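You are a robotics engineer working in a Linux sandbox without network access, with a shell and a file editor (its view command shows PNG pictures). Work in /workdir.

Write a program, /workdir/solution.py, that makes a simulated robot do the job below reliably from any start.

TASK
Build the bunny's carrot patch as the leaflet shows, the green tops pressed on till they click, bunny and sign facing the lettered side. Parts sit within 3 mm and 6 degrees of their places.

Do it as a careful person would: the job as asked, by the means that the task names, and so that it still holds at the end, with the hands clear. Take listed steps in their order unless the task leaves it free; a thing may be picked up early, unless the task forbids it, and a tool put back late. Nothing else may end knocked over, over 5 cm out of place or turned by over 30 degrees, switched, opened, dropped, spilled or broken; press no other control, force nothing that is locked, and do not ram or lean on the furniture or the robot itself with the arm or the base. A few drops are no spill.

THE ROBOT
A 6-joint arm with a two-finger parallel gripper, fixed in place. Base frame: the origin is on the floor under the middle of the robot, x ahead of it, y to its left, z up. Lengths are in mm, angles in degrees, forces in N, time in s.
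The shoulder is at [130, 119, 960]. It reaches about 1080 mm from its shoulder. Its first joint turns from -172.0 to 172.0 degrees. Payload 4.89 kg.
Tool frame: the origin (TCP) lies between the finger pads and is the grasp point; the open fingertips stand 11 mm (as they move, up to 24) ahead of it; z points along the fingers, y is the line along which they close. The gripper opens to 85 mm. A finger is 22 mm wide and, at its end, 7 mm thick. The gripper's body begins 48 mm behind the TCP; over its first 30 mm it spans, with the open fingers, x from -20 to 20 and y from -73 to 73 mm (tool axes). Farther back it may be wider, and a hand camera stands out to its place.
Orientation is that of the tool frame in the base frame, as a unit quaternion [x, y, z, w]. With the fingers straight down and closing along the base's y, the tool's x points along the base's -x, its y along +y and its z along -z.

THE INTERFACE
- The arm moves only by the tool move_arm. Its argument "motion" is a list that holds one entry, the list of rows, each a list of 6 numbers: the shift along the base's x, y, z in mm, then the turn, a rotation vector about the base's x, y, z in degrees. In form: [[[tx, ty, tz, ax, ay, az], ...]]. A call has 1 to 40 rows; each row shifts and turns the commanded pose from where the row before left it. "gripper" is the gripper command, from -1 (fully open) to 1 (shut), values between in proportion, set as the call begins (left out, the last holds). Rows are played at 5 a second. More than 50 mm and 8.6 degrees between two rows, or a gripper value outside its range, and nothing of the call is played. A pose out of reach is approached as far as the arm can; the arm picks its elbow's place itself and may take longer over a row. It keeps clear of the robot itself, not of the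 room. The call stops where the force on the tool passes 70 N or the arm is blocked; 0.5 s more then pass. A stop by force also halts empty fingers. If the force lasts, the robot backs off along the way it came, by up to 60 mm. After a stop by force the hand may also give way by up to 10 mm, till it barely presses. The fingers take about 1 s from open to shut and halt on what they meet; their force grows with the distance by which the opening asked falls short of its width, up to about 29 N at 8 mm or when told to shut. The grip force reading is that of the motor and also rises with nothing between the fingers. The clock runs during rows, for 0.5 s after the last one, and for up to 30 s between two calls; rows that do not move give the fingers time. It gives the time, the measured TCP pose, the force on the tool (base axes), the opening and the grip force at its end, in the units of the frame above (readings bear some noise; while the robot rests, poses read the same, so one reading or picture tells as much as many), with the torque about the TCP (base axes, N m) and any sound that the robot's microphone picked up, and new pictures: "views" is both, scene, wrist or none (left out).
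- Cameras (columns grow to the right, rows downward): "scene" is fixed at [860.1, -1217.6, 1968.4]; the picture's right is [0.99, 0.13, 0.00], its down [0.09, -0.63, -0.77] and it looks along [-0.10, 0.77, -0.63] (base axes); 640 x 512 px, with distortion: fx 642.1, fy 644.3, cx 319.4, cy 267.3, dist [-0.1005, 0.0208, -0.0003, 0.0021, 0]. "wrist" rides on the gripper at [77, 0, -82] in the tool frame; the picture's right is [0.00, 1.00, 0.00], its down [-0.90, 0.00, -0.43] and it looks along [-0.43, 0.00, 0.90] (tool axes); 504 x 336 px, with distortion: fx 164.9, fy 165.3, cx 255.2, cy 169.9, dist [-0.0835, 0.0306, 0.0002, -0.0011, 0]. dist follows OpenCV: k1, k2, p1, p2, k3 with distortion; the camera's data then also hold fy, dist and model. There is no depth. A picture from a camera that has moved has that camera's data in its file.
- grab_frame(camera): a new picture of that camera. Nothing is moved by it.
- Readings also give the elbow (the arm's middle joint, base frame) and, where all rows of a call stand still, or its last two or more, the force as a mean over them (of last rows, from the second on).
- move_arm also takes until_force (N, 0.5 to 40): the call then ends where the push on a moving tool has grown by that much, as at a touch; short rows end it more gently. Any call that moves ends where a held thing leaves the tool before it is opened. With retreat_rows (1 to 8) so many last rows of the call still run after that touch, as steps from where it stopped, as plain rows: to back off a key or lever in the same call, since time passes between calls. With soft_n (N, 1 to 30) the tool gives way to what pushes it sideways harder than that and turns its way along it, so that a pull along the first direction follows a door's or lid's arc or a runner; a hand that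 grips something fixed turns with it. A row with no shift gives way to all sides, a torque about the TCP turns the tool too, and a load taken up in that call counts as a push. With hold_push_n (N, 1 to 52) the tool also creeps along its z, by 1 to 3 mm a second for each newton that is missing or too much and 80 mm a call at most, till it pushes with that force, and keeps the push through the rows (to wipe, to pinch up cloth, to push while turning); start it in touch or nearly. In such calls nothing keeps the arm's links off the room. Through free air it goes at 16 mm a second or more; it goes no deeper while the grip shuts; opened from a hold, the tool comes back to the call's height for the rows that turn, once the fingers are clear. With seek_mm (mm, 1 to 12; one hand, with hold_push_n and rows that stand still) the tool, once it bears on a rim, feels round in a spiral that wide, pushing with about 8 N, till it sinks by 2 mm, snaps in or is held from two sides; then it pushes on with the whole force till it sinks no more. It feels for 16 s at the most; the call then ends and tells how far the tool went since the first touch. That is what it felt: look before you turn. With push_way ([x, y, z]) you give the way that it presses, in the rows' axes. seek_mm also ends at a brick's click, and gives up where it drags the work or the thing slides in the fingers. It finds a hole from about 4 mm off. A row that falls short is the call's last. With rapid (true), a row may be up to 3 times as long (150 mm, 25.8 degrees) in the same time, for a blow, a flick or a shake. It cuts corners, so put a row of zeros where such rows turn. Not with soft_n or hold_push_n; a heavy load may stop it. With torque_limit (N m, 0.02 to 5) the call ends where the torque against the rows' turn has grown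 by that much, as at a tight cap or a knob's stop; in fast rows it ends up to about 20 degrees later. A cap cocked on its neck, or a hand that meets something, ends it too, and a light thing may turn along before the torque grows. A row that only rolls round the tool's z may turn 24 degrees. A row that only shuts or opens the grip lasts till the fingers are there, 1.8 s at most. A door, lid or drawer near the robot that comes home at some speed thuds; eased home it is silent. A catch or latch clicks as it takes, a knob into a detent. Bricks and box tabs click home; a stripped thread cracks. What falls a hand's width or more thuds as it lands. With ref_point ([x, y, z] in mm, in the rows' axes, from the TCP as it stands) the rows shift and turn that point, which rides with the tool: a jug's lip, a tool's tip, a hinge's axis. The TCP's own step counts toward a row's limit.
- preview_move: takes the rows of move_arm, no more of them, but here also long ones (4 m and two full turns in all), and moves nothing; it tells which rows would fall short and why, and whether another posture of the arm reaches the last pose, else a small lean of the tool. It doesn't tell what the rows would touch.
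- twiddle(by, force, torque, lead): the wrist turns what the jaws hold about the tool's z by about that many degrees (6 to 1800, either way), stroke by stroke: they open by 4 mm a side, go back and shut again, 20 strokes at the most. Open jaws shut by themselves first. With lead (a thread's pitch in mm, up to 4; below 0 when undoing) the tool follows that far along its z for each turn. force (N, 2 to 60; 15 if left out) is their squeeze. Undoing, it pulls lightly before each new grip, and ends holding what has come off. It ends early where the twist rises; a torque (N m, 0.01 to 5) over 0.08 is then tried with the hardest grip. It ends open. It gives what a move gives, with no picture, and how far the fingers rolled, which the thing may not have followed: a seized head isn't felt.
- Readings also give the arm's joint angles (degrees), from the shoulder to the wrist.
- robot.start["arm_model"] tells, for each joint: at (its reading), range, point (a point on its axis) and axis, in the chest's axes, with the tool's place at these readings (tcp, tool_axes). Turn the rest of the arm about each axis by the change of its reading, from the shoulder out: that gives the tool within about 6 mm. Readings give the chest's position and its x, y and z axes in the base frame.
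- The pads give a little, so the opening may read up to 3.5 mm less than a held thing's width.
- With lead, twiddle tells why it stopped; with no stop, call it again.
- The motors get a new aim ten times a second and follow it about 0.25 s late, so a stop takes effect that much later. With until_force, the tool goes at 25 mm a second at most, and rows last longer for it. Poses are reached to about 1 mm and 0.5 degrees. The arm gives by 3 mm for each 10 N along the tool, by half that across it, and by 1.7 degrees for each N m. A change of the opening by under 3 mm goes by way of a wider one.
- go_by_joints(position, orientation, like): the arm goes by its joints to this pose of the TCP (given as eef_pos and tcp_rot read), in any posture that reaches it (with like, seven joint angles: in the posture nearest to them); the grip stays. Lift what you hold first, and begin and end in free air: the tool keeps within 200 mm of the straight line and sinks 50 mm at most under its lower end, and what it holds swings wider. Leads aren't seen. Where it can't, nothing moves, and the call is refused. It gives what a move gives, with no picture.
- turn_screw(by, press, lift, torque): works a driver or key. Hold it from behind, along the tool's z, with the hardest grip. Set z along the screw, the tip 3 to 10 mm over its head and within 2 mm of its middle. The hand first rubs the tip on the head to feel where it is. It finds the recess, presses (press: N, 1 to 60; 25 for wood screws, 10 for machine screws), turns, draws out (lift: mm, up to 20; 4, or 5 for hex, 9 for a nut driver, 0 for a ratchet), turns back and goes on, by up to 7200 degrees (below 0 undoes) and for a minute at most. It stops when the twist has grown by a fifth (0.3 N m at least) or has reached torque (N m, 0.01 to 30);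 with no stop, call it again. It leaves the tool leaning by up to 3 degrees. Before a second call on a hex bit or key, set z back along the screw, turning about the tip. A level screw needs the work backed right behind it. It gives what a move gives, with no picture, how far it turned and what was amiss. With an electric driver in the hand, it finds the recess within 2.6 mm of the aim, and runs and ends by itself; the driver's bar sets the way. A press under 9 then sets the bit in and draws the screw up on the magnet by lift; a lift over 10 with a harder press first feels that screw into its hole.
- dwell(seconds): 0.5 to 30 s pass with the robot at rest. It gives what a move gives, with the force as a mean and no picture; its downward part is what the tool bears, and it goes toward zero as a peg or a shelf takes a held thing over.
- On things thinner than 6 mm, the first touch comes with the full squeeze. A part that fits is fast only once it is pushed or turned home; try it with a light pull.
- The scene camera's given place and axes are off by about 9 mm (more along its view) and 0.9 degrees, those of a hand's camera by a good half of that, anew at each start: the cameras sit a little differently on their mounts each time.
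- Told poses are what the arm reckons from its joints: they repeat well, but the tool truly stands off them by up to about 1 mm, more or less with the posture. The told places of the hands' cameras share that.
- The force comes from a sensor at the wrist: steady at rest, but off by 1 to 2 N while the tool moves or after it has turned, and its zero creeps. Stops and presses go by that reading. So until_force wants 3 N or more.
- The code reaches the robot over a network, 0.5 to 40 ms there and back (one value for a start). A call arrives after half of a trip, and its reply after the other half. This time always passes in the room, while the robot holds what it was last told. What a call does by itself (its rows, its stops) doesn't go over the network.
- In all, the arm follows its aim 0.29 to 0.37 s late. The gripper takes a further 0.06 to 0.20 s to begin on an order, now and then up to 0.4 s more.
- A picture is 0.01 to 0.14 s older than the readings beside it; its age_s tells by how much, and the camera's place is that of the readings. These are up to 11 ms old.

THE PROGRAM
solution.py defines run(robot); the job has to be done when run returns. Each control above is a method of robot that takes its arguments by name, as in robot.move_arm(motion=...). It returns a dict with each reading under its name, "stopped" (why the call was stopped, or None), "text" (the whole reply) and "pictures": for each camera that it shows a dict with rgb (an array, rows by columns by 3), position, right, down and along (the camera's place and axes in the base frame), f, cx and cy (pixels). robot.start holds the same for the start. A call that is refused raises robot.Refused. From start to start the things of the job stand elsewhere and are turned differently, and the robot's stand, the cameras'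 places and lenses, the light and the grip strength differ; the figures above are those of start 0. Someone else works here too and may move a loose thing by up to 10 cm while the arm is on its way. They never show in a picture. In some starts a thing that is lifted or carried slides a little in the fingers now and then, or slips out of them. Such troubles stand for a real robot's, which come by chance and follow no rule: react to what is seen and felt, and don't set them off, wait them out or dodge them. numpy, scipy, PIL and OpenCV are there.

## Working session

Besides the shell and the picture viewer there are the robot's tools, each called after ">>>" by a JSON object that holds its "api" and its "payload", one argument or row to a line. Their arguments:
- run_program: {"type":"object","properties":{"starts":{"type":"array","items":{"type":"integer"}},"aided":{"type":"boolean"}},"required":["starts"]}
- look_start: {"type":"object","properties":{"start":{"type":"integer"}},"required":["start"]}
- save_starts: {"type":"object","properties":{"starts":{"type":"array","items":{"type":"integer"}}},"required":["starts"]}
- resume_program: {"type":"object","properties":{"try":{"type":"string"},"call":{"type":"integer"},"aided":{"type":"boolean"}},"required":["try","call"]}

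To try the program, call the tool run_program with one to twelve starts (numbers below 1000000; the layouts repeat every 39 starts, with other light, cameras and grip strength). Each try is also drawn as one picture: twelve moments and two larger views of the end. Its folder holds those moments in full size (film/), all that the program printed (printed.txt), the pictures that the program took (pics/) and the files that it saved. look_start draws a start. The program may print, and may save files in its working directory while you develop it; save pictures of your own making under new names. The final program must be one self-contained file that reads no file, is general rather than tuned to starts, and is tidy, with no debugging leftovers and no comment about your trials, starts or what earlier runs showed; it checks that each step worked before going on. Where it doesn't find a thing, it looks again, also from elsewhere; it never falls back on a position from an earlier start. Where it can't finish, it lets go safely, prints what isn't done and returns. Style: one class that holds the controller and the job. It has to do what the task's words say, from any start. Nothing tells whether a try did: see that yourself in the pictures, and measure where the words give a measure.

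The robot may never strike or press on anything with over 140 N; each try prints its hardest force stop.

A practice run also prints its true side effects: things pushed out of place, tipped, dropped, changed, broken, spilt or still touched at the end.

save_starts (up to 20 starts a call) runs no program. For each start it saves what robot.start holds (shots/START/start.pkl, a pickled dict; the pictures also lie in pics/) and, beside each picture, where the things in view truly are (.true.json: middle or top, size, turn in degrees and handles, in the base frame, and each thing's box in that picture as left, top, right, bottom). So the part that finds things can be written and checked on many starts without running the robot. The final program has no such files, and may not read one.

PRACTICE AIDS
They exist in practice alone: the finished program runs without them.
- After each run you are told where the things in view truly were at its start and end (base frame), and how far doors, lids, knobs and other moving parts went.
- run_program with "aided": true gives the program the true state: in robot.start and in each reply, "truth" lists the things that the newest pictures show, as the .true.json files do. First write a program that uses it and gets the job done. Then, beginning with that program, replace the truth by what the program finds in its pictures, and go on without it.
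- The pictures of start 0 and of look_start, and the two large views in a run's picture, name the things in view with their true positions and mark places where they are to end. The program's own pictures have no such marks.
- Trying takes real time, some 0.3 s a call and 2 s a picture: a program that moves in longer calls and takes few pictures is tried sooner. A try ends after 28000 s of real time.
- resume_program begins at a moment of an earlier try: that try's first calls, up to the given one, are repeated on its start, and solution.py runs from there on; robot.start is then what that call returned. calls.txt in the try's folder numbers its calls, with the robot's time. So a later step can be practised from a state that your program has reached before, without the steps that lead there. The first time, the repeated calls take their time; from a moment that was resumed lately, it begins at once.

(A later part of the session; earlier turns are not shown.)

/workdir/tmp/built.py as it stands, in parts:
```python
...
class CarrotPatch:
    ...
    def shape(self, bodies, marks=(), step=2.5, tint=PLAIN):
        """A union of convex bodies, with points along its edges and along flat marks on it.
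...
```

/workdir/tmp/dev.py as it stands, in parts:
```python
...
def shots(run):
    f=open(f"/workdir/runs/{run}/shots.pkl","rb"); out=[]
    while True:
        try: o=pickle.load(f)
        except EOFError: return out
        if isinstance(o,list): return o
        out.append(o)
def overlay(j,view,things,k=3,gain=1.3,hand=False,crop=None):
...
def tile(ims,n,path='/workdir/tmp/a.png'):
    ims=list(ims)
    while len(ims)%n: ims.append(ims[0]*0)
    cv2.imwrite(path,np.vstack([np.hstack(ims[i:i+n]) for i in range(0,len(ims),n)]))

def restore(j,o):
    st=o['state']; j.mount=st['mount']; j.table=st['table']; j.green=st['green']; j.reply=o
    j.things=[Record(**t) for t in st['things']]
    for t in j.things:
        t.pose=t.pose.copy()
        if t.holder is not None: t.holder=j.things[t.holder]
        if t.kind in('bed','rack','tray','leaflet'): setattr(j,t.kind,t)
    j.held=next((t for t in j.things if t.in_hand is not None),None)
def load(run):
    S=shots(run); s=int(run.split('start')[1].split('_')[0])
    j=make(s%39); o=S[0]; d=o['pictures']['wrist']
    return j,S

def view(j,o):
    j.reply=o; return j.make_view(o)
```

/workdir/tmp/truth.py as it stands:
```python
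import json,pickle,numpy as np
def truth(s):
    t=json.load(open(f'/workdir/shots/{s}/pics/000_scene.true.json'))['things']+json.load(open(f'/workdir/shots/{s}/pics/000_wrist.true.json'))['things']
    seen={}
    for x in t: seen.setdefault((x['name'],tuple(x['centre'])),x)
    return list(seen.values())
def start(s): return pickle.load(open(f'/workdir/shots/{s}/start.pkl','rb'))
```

```bash
cd /workdir && cat tmp/mk.sh tmp/tails/dbg.py tmp/tails/stats.py tmp/tails/full.py tmp/lg.py tmp/ov.py tmp/dev.py tmp/world.py; ls runs runs/012_start19 | head -60
```

```text
#!/bin/bash
# usage: mk.sh [tail]  -> builds solution.py (tail = dbg.py + tails/<tail>.py); without: the final program
cd /workdir; cat src/*.py > solution.py
if [ -n "$1" ]; then cat tmp/tails/dbg.py tmp/tails/$1.py >> solution.py; else cat tmp/tails/final.py >> solution.py; fi
python3 -m py_compile solution.py && wc -l solution.py

import pickle,time,traceback
KIND={'garden bed':'bed','short picket fence':'short fence','long picket fence':'long fence','wooden carrot':'carrot','wooden bunny':'bunny','carrot sign':'sign','carrot top':'top','parts holder':'tray','fence holder':'rack','leaflet':'leaflet'}
np.set_printoptions(precision=2,suppress=True,linewidth=200)
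class Dbg(CarrotPatch):
    def __init__(s,robot):
        s.logf=open('log.txt','w'); s.nshot=0; s.truth={}; s.ncall=0; s.t0=time.time(); s.shotf=open('shots.pkl','wb'); s.depth=0
        super().__init__(robot)
    def log(s,*a): print(f'[{time.time()-s.t0:4.0f} c{s.ncall}]','  '*s.depth,*a,file=s.logf,flush=True)
    def state(s):
        ix={id(t):k for k,t in enumerate(s.things)}
        return dict(mount=s.mount.copy(),table=s.table,green=s.green,things=[{**t.__dict__,'pose':t.pose.copy(),'holder':ix.get(id(t.holder))} for t in s.things])
    def look(s):
        o=s.robot.grab_frame(camera='wrist'); s.ncall+=1
        if 'truth' in o: s.truth=o['truth']
        pickle.dump({**s.reply,**o,'state':s.state(),'call':s.ncall},s.shotf); s.shotf.flush()
        v=s.make_view(o); v.n=s.nshot; s.nshot+=1; s.log('shot',v.n); return v
    def play(s,rows,**k):
        t0=s.command; s.ncall+=1
        try: r=super().play(rows,**k)
        except Missing as e: s.log('DROP',e.thing.kind,s.reply['eef_pos'],s.reply['stopped'],len(rows),k,'t',s.reply['clock']); raise
        o=s.reply
        g=t0.copy()
        for w in rows: g[:3,3]+=w[:3]; g[:3,:3]=s.twist(turn=w[3:])[:3,:3]@g[:3,:3]
        err=s.row(g,s.tool())
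        extra={a:b for a,b in o.items() if a not in('stopped','text','clock','eef_pos','tcp_rot','wrist_force','wrist_torque','width','grip_force','joint angles','elbow','chest position','chest axes','pictures','truth','mean force') and not a.startswith(('joints allow','stopped in row'))}
        s.log('move',f"t{o['clock']:.0f}",len(rows),k or '','->',o['eef_pos'],'err',err.round(1),'F',o['wrist_force'],'T',o['wrist_torque'],'w',o['width'],o['grip_force'],r or '',extra or ''); return r
    def vs_truth(s,t,pose=None):
        pose=t.pose if pose is None else pose
        c=s.apply(pose,(0,0,s.shapes[t.kind].high[2]/2)); T=[x for x in s.truth if KIND.get(x['name'])==t.kind]
        if not T: return ''
        x=min(T,key=lambda x:np.linalg.norm(np.array(x['centre'])-c))
        return f"vs truth {(c-x['centre']).round(1)} yaw {s.wrap(s.yaw_of(pose)-x['yaw']):.1f} tilt {s.tilt_of(pose):.1f}/{x['tilt']}"
    def fit(s,views,t,*a,**k):
        before=(t.pose if t.in_hand is None else t.in_hand).copy()
        r=super().fit(views,t,*a,**k); after=t.pose if t.in_hand is None else t.in_hand
        s.log('fit',t.kind,'(held)'*(t.in_hand is not None),[getattr(v,'n',-1) for v in views],f'sup {r.support:.2f} amt {r.amount:.0f} d',s.untwist(np.linalg.inv(before)@after).round(1),'e',r.error.round(1),s.vs_truth(t,s.pose_in(views[0],t))); return r
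    def track_held(s,view):
        t=s.held; b=t.in_hand.copy(); tr=s.vs_truth(t,view.tool@b); r=super().track_held(view)
        s.log('held',t.kind,view.n,'MOVED'*int(r),'d',s.untwist(np.linalg.inv(b)@t.in_hand).round(1),'before',tr,'after',s.vs_truth(t,view.tool@t.in_hand)); return r
    def refine(s,views,t,spread,*a,**k):
        r=super().refine(views,t,spread,*a,**k)
        if k.get('reaches')==(3,1.5): s.log('watch',t.kind,f'{r.support:.2f} {r.amount:.0f}')
        return r
    def plan(s,t,seat):
        g,c=super().plan(t,seat); s.log('plan',t.kind,t.pose[:2,3].round(),'->',getattr(seat.holder,'kind','table'),f'{c:.0f}','' if g is None else (g.width,g.tool[:3,3].round(),round(np.degrees(np.arcsin(g.tool[2,0]))))); return g,c
def traced(name):
    f=getattr(CarrotPatch,name)
    def g(s,*a,**k):
        s.log('>',name,*[getattr(x,'kind',x) for x in a if hasattr(x,'kind') or isinstance(x,str)]); s.depth+=1
        try:
            r=f(s,*a,**k)
            if isinstance(r,(bool,str,float,np.bool_)): s.log('=',r)
            return r
        except Trouble as e:
            if not hasattr(e,'told'): e.told=1; s.log('! TROUBLE',e)
            raise
        finally: s.depth-=1
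    setattr(Dbg,name,g)
for name in 'find_bed_and_leaflet calibrate find_holders find_loose_parts locate install take set_down find_again search sits find_front front_shown press_on lower release check_all'.split():
    if hasattr(CarrotPatch,name): traced(name)
def run(robot):
    j=Dbg(robot); res=''
    try:
        j.find_bed_and_leaflet(); j.calibrate(); j.find_holders(); j.find_loose_parts()
        for kind,seat in j.steps():
            try: j.install(kind,seat); res+='+'
            except Trouble as e:
                res+='-'
                if j.held is not None: break
                for t in j.things:
                    if t.kind==kind and t.holder is seat.holder: t.done=True
    except Exception: j.log(traceback.format_exc()); print('EXC',traceback.format_exc()[-120:])
    print(res); j.look()
def run(robot):
    j=Dbg(robot)
    try: j.build()
    except Exception: j.log(traceback.format_exc()); print('EXC',traceback.format_exc()[-200:])
    j.look()
import sys,re
# usage: lg.py run [from_call to_call] [regex]
run=sys.argv[1]; a=int(sys.argv[2]) if len(sys.argv)>2 else 0; b=int(sys.argv[3]) if len(sys.argv)>3 else 10**6; pat=sys.argv[4] if len(sys.argv)>4 else '.'
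c=0
for l in open(f'/workdir/runs/{run}/log.txt'):
    m=re.match(r'\[\s*(\d+) c(\d+)\]\s*(.*)',l)
    if m: c=int(m[2]); l=m[3]
    if a<=c<=b and re.search(pat,l) and not l.startswith('shot'):
        l=re.sub(r'\s+',' ',l).replace('[ ','[').replace(' ]',']').replace("{'until_force': ",'{uf').replace('-0. ','0 ').replace('0. ','0 ').replace('-0.]','0]').replace('0.]','0]')
        l=re.sub(r" T \[[^\]]*\]",'',l) if 'T' not in sys.argv[5:] else l
        l=re.sub(r" e \[[^\]]*\]",'',l) if 'e' not in sys.argv[5:] else l
        l=re.sub(r"stopped in row (\d+): the force on the tool changed.*?(\{|$)",r'TOUCH\1 \2',l)
        l=re.sub(r"'gripper': (-?\d\.\d\d)\d*",r'g\1',l)
        l=re.sub(r"\{.stopped in row.*","",l); print(f"c{c}",l[:200])
from dev import *
# ov.py run shot... : overlay of the state AFTER the fits on that shot (held pose taken from the next shot's state)
run=sys.argv[1]; j,S=load(run); ims=[]
for a in sys.argv[2:]:
    n=int(a.rstrip('r')); restore(j,S[min(n+1,len(S)-1)] if S[min(n+1,len(S)-1)]['state']['things'] else S[n]); j.reply=S[n]
    v=view(j,S[n]); T=[t for t in j.things if t.in_hand is not None or t.kind=='bed']
    im=overlay(j,v,[] if a.endswith('r') else T,k=4,gain=1.8); H,W=im.shape[:2]
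    ims.append(im[H//2-430:H//2+330,W//2-300:W//2+260])
tile(ims,min(len(ims),3))
import sys,glob,pickle,types,numpy as np,cv2
sys.path.insert(0,'/workdir/tmp')
from truth import *
np.set_printoptions(precision=2,suppress=True,linewidth=170)
src=''.join(open(f).read() for f in sorted(glob.glob('/workdir/src/*.py')))
open('/workdir/tmp/built.py','w').write(src)
import built as M
from built import *
def make(s): return CarrotPatch(types.SimpleNamespace(start=start(s)))
def thing(kind,pose,in_hand=None): return Record(kind=kind,pose=pose,in_hand=in_hand,holder=None,done=False)
def shots(run):
    f=open(f"/workdir/runs/{run}/shots.pkl","rb"); out=[]
    while True:
        try: o=pickle.load(f)
        except EOFError: return out
        if isinstance(o,list): return o
        out.append(o)
def overlay(j,view,things,k=3,gain=1.3,hand=False,crop=None):
    im=cv2.resize(np.clip(view.rgb[...,::-1]*gain,0,255).astype(np.uint8),None,fx=k,fy=k,interpolation=cv2.INTER_CUBIC)
    allp=[]
    if hand:
        for b in j.finger_solids(view.width):
            h=b.hull
            for f,c in enumerate(h.simplices):
                for q,o in enumerate(h.neighbors[f]):
                    if h.equations[f,:3]@h.equations[o,:3]<0.999:
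                        a,c2=h.points[np.delete(c,q)]
                        for u in j.project(view,j.apply(view.tool,np.linspace(a,c2,30))):
                            cv2.circle(im,(int((u[0]+.5)*k),int((u[1]+.5)*k)),0,(255,200,0),-1)
    for t in things:
        e=j.visible_edges(view,t)
        if not len(e): continue
        _,uv,n,_,_=j.edge_geometry(view,t,e); m,s=j.find_edges(view,uv,n,e[:,12:15],1.2); allp.append(uv)
        for u,a,b in zip(uv,m,s):
            cv2.circle(im,(int((u[0]+.5)*k),int((u[1]+.5)*k)),1 if k>2 else 0,(0,255,0) if abs(a)<.7 and b>.3 else (0,0,255),-1)
    if crop:
        c=(np.vstack(allp).min(0)+np.vstack(allp).max(0))/2*k if allp else np.array(im.shape[1::-1])/2
        x0=int(np.clip(c[0]-crop[0]/2,0,im.shape[1]-crop[0])); y0=int(np.clip(c[1]-crop[1]/2,0,im.shape[0]-crop[1]))
        im=im[y0:y0+crop[1],x0:x0+crop[0]]
    return cv2.rotate(im,cv2.ROTATE_180)
def tile(ims,n,path='/workdir/tmp/a.png'):
    ims=list(ims)
    while len(ims)%n: ims.append(ims[0]*0)
    cv2.imwrite(path,np.vstack([np.hstack(ims[i:i+n]) for i in range(0,len(ims),n)]))

def restore(j,o):
    st=o['state']; j.mount=st['mount']; j.table=st['table']; j.green=st['green']; j.reply=o
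    j.things=[Record(**t) for t in st['things']]
    for t in j.things:
        t.pose=t.pose.copy()
        if t.holder is not None: t.holder=j.things[t.holder]
        if t.kind in('bed','rack','tray','leaflet'): setattr(j,t.kind,t)
    j.held=next((t for t in j.things if t.in_hand is not None),None)
def load(run):
    S=shots(run); s=int(run.split('start')[1].split('_')[0])
    j=make(s%39); o=S[0]; d=o['pictures']['wrist']
    return j,S

def view(j,o):
    j.reply=o; return j.make_view(o)
from dev import *
from t10 import KIND,SV,alltruth
def world(s):
    j=make(s); T=[thing(KIND[t['name']],j.pose(*t['centre'][:2],t['foot_top_z'][0],t['yaw'])) for t in truth(s)]
    if s in SV: T=alltruth(s)+T
    def all_(k):
        out=[]
        for t in T:
            if t.kind==k and all(np.linalg.norm(t.pose[:2,3]-o[:2,3])>10 for o in out): out.append(t.pose)
        return out
    j.bed=j.new_thing('bed',all_('bed')[0])
    L=all_('leaflet')
    if L: j.leaflet=j.new_thing('leaflet',L[0])
    elif s not in (0,30): j.leaflet=j.new_thing('leaflet',j.pose(j.bed.pose[0,3]+235,j.bed.pose[1,3],740,-90))
    lf=all_('long fence'); sf=all_('short fence'); m=(lf[0][:3,3]+lf[1][:3,3])/2; yaw=j.yaw_of(lf[0])
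    R=j.pose(m[0],m[1],740,yaw)
    if j.apply(np.linalg.inv(R),sf[0][:3,3])[1]>0: R=R@j.pose(yaw=180)
    j.rack=j.new_thing('rack',R@j.pose(0,-50))
    for y,k in RACK_SLOTS: j.new_thing(k,j.rack.pose@j.pose(0,y,6),j.rack,14)
    tp=all_('top'); sg=all_('sign')
    tr=all_('tray')
    if not tr:
        if sg: tr=[sg[0]@j.pose(45,-70,-6)]
        else: tr=[j.pose(*np.mean([p[:2,3] for p in tp],0),740,j.yaw_of(tp[0]))@j.pose(0,70)]
    j.tray=j.new_thing('tray',tr[0])
    for x,y in TRAY_PEGS: j.new_thing('top',j.tray.pose@j.pose(x,y,24),j.tray,9)
    j.new_thing('sign',j.tray.pose@j.pose(*TRAY_SIGN,6),j.tray,18)
    for k in('carrot','bunny'):
        for p in all_(k): j.new_thing(k,p)
    return j
runs:
002_start1
004_start2
005_start5
006_start18
007_start0
007_start1
007_start10
007_start12
007_start17
007_start21
007_start22
007_start24
007_start31
007_start37
007_start6
007_start9
008_start10
008_start21
008_start24
008_start37
009_start19
010_start19
011_start19
012_start19
012_start8

runs/012_start19:
calls.txt
film
film.png
log.txt
pics
printed.txt
shots.pkl
solution.py
```

View /workdir/start0/pics/000_scene.png

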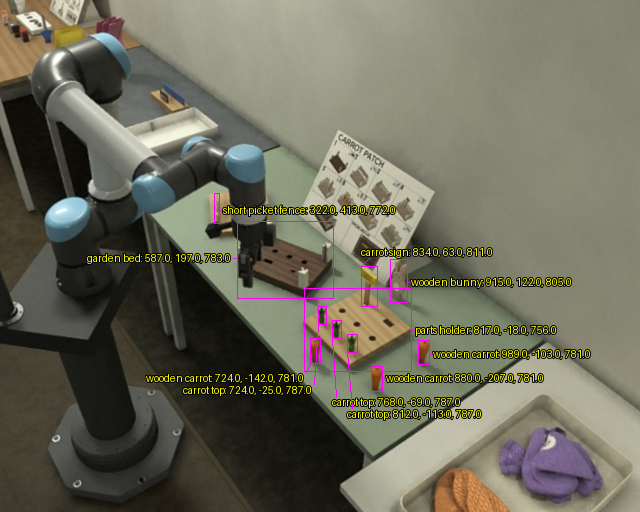

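```bash
cd /workdir/tmp && python3 lg.py 012_start8 0 1000 'install|held|DROP|TOUCH|plan|^=|TROUBLE' | head -70; python3 ov.py 012_start8 15 16 17 19 22 24
```

```text
c19 = True
c19 = True
c27 = True
c27 = True
c27 = True
c27 = True
c27 > install long fence
c27 plan long fence [601. -43.] -> bed 4 (6.0, array([0., 0., 47.]), 0)
c27 plan long fence [647. -63.] -> bed 4 (6.0, array([0., 0., 47.]), 0)
c27 plan long fence [601. -43.] -> bed 4 (6.0, array([0., 0., 47.]), 0)
c36 held long fence 15 d [-0.2 -0.1 0.1 -0.1 0.1 0] before vs truth [0.1 -0.6 -0.5] yaw -0.6 tilt 0.3/0 after vs truth [0.1 -0.4 -0.4] yaw -0.6 tilt 0.4/0
c38 held long fence 16 d [-0.4 -0.1 0.3 -0.1 0.2 0] before vs truth [-0.2 -0.3 -0.4] yaw -0.4 tilt 0.3/0 after vs truth [-0.2 0 -0.1] yaw -0.4 tilt 0.5/0
c41 held long fence 17 MOVED d [-2.6 -0.1 -3.7 -0.2 3.3 -0.1] before vs truth [0 0.6 0.1] yaw -0.4 tilt 0.2/0 after vs truth [0.3 1.7 -3.7] yaw -0.5 tilt 3.1/0
c41 = 44.44409104664112
c43 held long fence 18 MOVED d [1.7 0 4.1 0.1 -2.9 0] before vs truth [0.1 1.7 -3.6] yaw -0.5 tilt 3.1/0 after vs truth [-0.1 1.2 0.5] yaw -0.4 tilt 0.3/0
c46 held long fence 19 MOVED d [-1.9 -0.1 -4. -0.1 2.9 -0.1] before vs truth [0.1 0.7 0] yaw -0.4 tilt 0.4/1 after vs truth [0.3 1.3 -4.1] yaw -0.5 tilt 3.0/1
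c46 = 45.119887976524524
c48 held long fence 20 MOVED d [1. 0.1 4.3 0.1 -2.5 0.1] before vs truth [0.2 1.2 -3.5] yaw -0.5 tilt 3.0/1 after vs truth [0.1 1.1 0.8] yaw -0.4 tilt 0.7/1
c50 = 53.45866748778917
c52 held long fence 21 d [0.4 0 -0.2 -0.1 -0.2 0] before vs truth [0.2 1.4 0.5] yaw -0.4 tilt 0.1/1 after vs truth [0.1 1.1 0.3] yaw -0.4 tilt 0.1/1
c54 = 52.86257770256202
c56 held long fence 22 MOVED d [-0.9 0.1 -4.1 0 1.4 -0.1] before vs truth [0.5 1.6 0.4] yaw 0.5 tilt 0.6/3 after vs truth [0.6 1.8 -3.8] yaw 0.4 tilt 0.8/3
c59 held long fence 23 d [0 0 0 0 0 0] before vs truth [-0.5 1.7 -4.2] yaw -0.6 tilt 0.4/4 after vs truth [-0.5 1.7 -4.2] yaw -0.6 tilt 0.4/4
c60 = 44.11257681347877
c62 held long fence 24 d [0 0 0 0 0 0] before vs truth [0.1 0.6 -3.4] yaw -0.6 tilt 0.4/4 after vs truth [0.1 0.7 -3.5] yaw -0.6 tilt 0.3/4
c65 held long fence 25 d [0 0 0 0 0 0] before vs truth [0.1 1.4 -4.2] yaw -0.6 tilt 0.3/4 after vs truth [0.1 1.4 -4.2] yaw -0.6 tilt 0.3/4
c66 = 44.921396578658346
c67 ! TROUBLE the long fence does not go into its place
```

View /workdir/tmp/a.png

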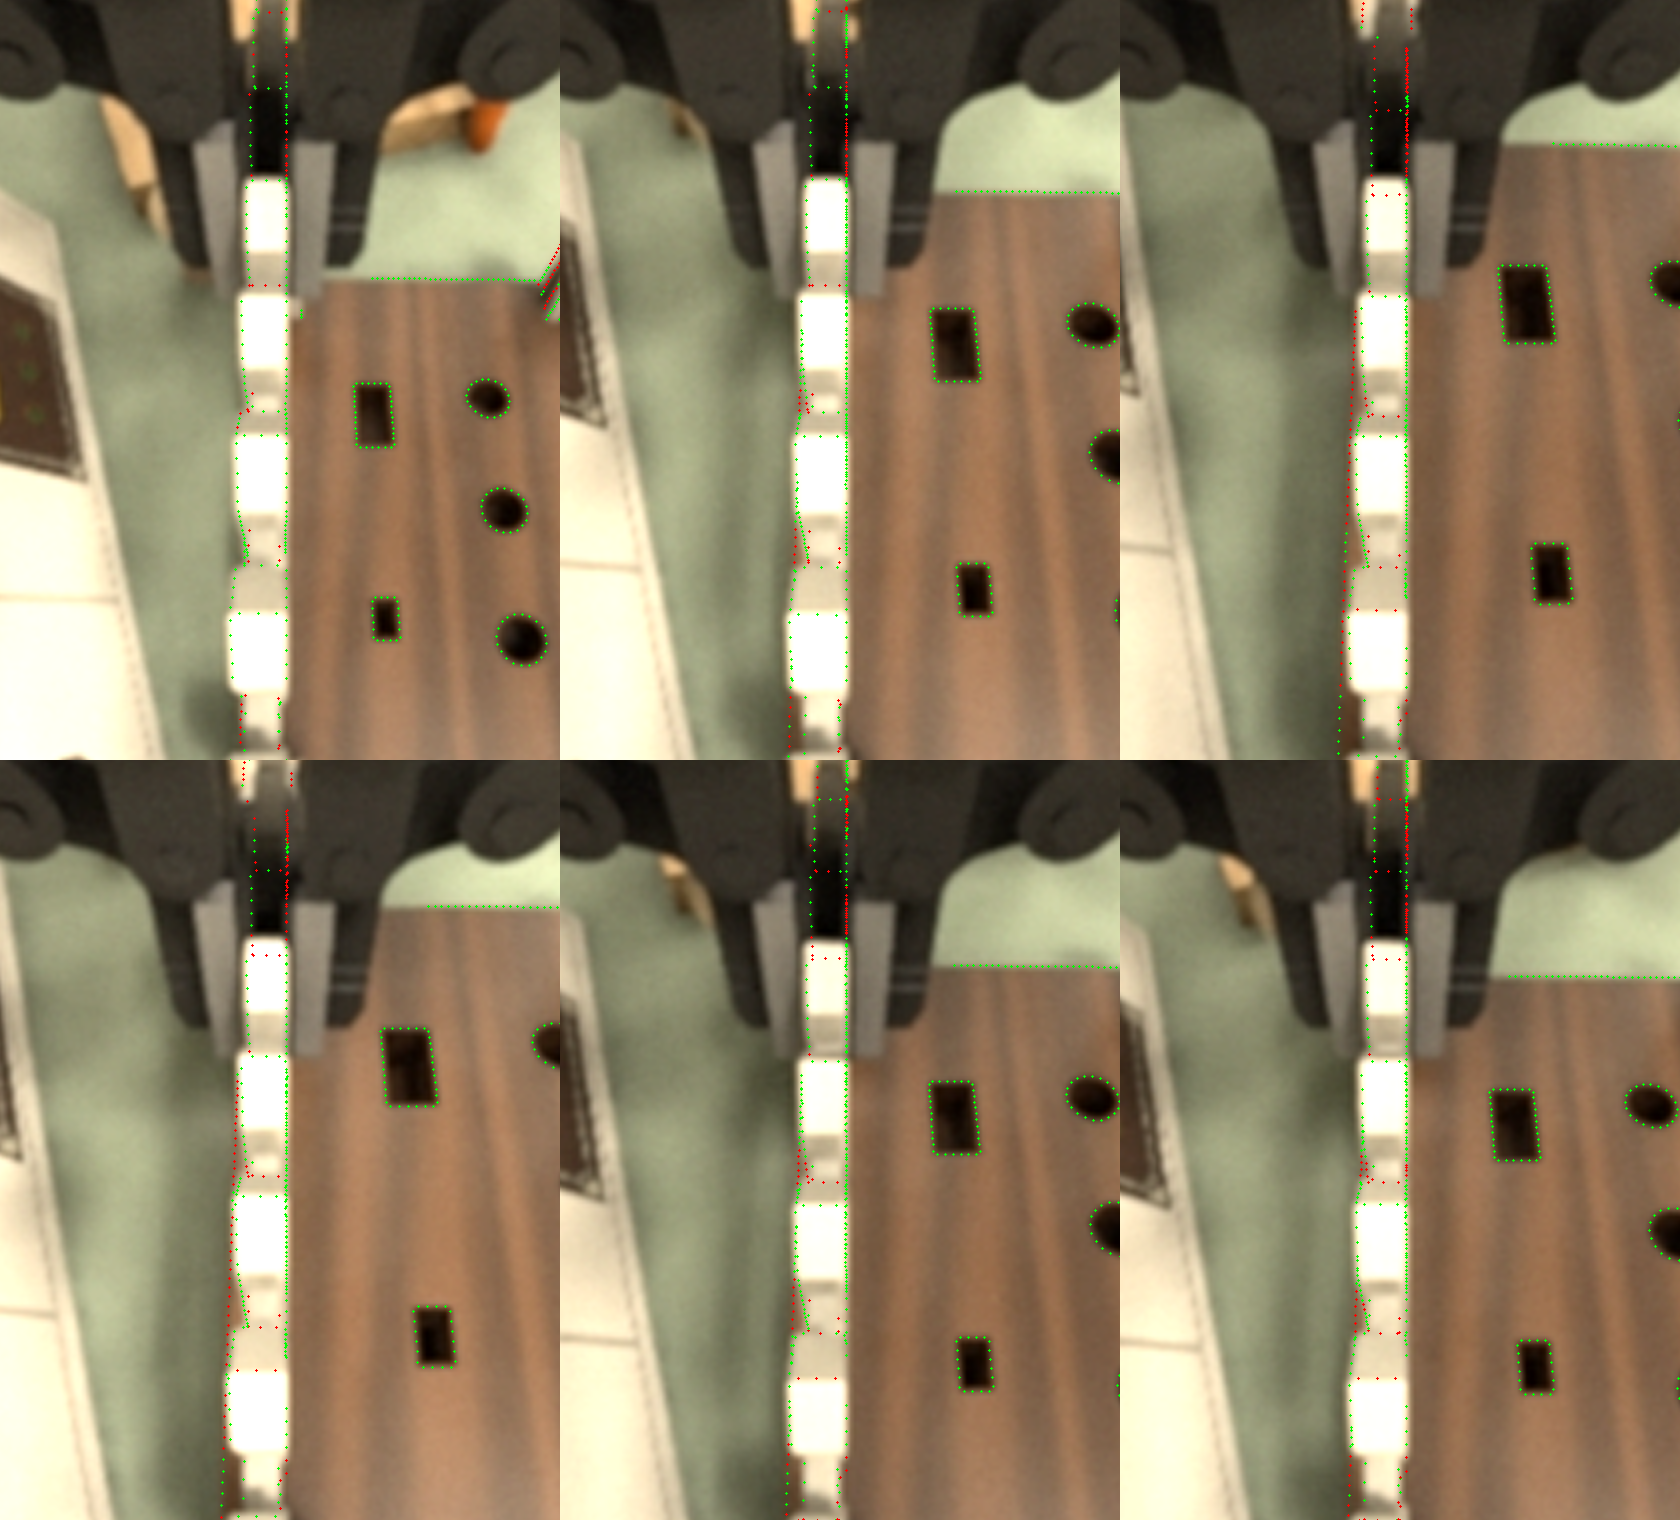

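```bash
cd /workdir/tmp && python3 lg.py 012_start19 0 1000 'install|held|DROP|TOUCH|^=|TROUBLE' | cut -c1-170 | tail -48; cat > t23.py <<'E'
from dev import *
run=sys.argv[1]; S=shots(run); ims=[]
for a in sys.argv[2:]:
    rgb=np.asarray(S[int(a)]['pictures']['wrist']['rgb'])[...,:3].astype(np.float32)
    g=255*(rgb/255)**0.6
    im=cv2.resize(g[70:250,215:295,::-1].clip(0,255).astype(np.uint8),None,fx=4,fy=4,interpolation=cv2.INTER_CUBIC)
    ims.append(cv2.rotate(im,cv2.ROTATE_180))
tile(ims,min(len(ims),5))
E
python3 t23.py 012_start19 54 55 56 57 58
```

```text
c27 > install long fence
c35 DROP long fence [435.0, -80.1, 948.1] stopped in row 10: the held thing left the tool; the commanded pose is now the measured one 16 {} t 73.5
c35 ! TROUBLE the long fence is not where it was
c51 ! TROUBLE the long fence is not to be found
c51 > install short fence
c60 held short fence 25 d [-0.1 -0.1 0.1 0 0.1 0] before vs truth [-0.4 -0.1 0.7] yaw -0.1 tilt 0.2/0 after vs truth [-0.3 0 0.8] yaw -0.1 tilt 0.3/0
c62 held short fence 26 d [0.3 -0.1 0 0 -0.4 0] before vs truth [-0.3 -0.3 0.1] yaw -0.1 tilt 0.2/0 after vs truth [-0.4 -0.2 0.1] yaw -0.1 tilt 0.2/0
c65 held short fence 27 d [0 -0.1 -0.1 -0.1 -0.1 0] before vs truth [-0.4 0.1 0.4] yaw -0.1 tilt 0.2/0 after vs truth [-0.3 0.1 0.3] yaw -0.1 tilt 0.3/0
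c66 = -0.2837997318986254
c69 = True
c69 > install short fence
c78 held short fence 31 d [0 -0.1 0.2 0 0 0] before vs truth [0.5 0.2 -0.7] yaw 0.1 tilt 0.2/0 after vs truth [0.6 0.3 -0.5] yaw 0.0 tilt 0.3/0
c80 held short fence 32 d [0.1 -0.1 0.1 -0.1 -0.1 0] before vs truth [0.5 0.5 0] yaw -0.5 tilt 0.3/0 after vs truth [0.5 0.6 0.1] yaw -0.6 tilt 0.3/0
c83 held short fence 33 d [0.2 0 0.2 0 -0.1 0] before vs truth [0.2 -0.1 -0.2] yaw -0.6 tilt 0.3/0 after vs truth [0.1 -0.1 0] yaw -0.6 tilt 0.4/0
c84 = -0.18192403414866476
c87 = True
c87 > install sign
c89 = 0.8003882009737034
c98 held sign 38 d [0 0 -0.1 0 0.2 -0.1] before vs truth [0.5 1. -0.5] yaw -0.5 tilt 0.1/0 after vs truth [0.5 1.1 -0.6] yaw -0.6 tilt 0.2/0
c100 held sign 39 d [0.1 0 0 0 0 0] before vs truth [-0.2 1. 0.1] yaw 0.4 tilt 0.2/0 after vs truth [-0.2 1.1 0.1] yaw 0.4 tilt 0.2/0
c102 = -0.5185598010423291
c105 = True
c105 > install bunny
c107 = 0.8007296587529776
c116 held bunny 44 d [-0.9 0.1 0.2 0 0.3 0] before vs truth [0.3 0 0.5] yaw -0.4 tilt 0.0/0 after vs truth [0.1 -0.5 0.7] yaw -0.5 tilt 0.3/0
c118 held bunny 45 d [-0.1 0.1 -0.1 0 -0.1 0] before vs truth [0.1 -0.7 0.2] yaw -0.3 tilt 0.3/0 after vs truth [0 -0.9 0.1] yaw -0.3 tilt 0.2/0
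c120 = 0.14033560966663572
c123 = True
c123 > install carrot
c132 held carrot 49 d [0.7 0.1 -0.1 0.1 -0.5 0] before vs truth [-0.5 0 0.2] yaw -163.1 tilt 0.3/0 after vs truth [-0.9 0 0.1] yaw -163.1 tilt 0.5/0
c134 held carrot 50 d [0.2 0.1 0 0 0.1 0] before vs truth [-0.4 -0.6 0.3] yaw -163.6 tilt 0.1/0 after vs truth [-0.7 -0.7 0.2] yaw -163.6 tilt 0.1/0
c136 = -11.394558070569701
c139 = True
c139 > install carrot
c148 held carrot 54 MOVED d [6.2 0.3 3.5 0.1 -5.5 0] before vs truth [0.8 -2. -1.4] yaw 7.7 tilt 0.3/5 after vs truth [2.6 -0.6 1.9] yaw 7.7 tilt 5.8/5
c150 held carrot 55 MOVED d [-4.1 -0.1 -2.3 0 4.7 0] before vs truth [2.9 -0.2 1.1] yaw 7.6 tilt 0.2/9 after vs truth [2.4 -0.6 -1.3] yaw 7.6 tilt 4.6/9
c152 = 20.363111478919677
c154 held carrot 56 d [-0.1 0 -0.1 0 0.1 0] before vs truth [3. -1. -1.] yaw 7.5 tilt 0.2/5 after vs truth [3. -0.9 -1.1] yaw 7.5 tilt 0.1/5
c156 = 20.38497373060045
c158 held carrot 57 d [0.4 0 0 0 -0.5 0] before vs truth [3.1 -0.6 -1.1] yaw 7.5 tilt 0.1/5 after vs truth [3.2 -0.6 -1.2] yaw 7.5 tilt 0.5/5
c160 = 19.98811828742032
c162 held carrot 58 MOVED d [2. -0.1 -0.3 0 -1.8 0] before vs truth [3. -0.8 -1.6] yaw 7.6 tilt 0.2/6 after vs truth [3.6 -0.5 -2.] yaw 7.6 tilt 1.6/6
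c164 = 19.778001106867464
c166 held carrot 59 MOVED d [4.1 -0.1 -0.8 0 -3.5 0] before vs truth [3.3 0.1 -2.] yaw 7.5 tilt 0.1/6 after vs truth [4.8 0.7 -2.9] yaw 7.5 tilt 3.6/6
c168 = 18.91312129050175
c170 held carrot 60 MOVED d [-3.4 -0.3 -1.3 -0.1 3.6 0] before vs truth [4.3 -0.1 -2.8] yaw 7.4 tilt 0.3/9 after vs truth [3.6 -0.7 -4.2] yaw 7.4 tilt 3.7/9
c172 = 17.421222883347923
c173 ! TROUBLE the carrot does not go into its place
```

View /workdir/tmp/a.png

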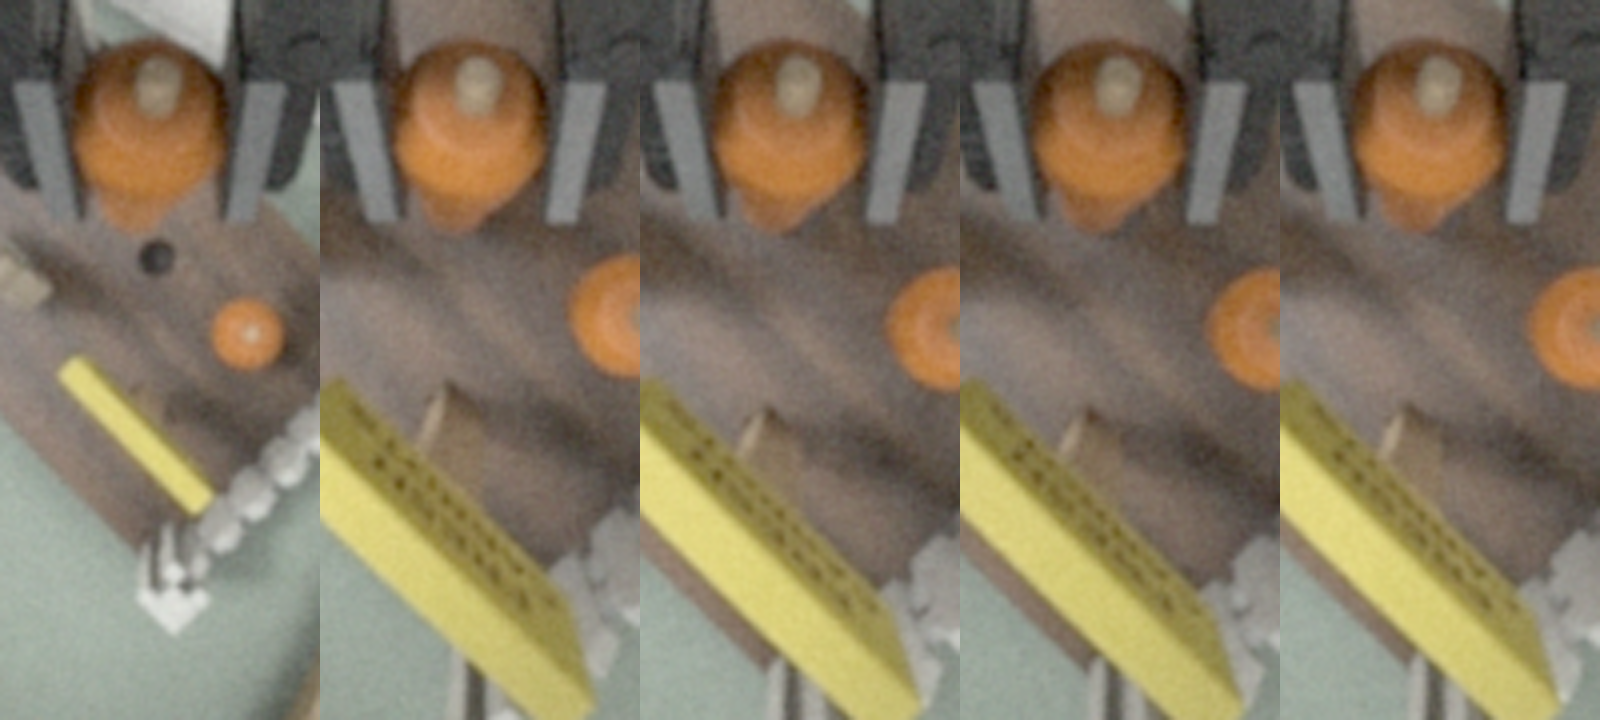

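```bash
cd /workdir/tmp && cat > ov2.py <<'E'
from dev import *
# ov2.py run:shot ... : close overlay of the held part (state after that shot)
ims=[]; cache={}
for a in sys.argv[1:]:
    run,n=a.split(':'); n=int(n)
    if run not in cache: cache[run]=load(run)
    j,S=cache[run]; restore(j,S[n]); v=view(j,S[n]); v0=v.rgb; v.rgb=255*(v0/255)**0.65
    for T in ([],[j.held]):
        im=overlay(j,v,T,k=5,gain=1.0); H,W=im.shape[:2]
        ims.append(im[H//2-480:H//2+420,W//2-140:W//2+100])
tile(ims,min(len(ims),8))
E
python3 ov2.py 012_start19:26 012_start19:39 012_start19:45 012_start19:50
```

```text
(no output)
```

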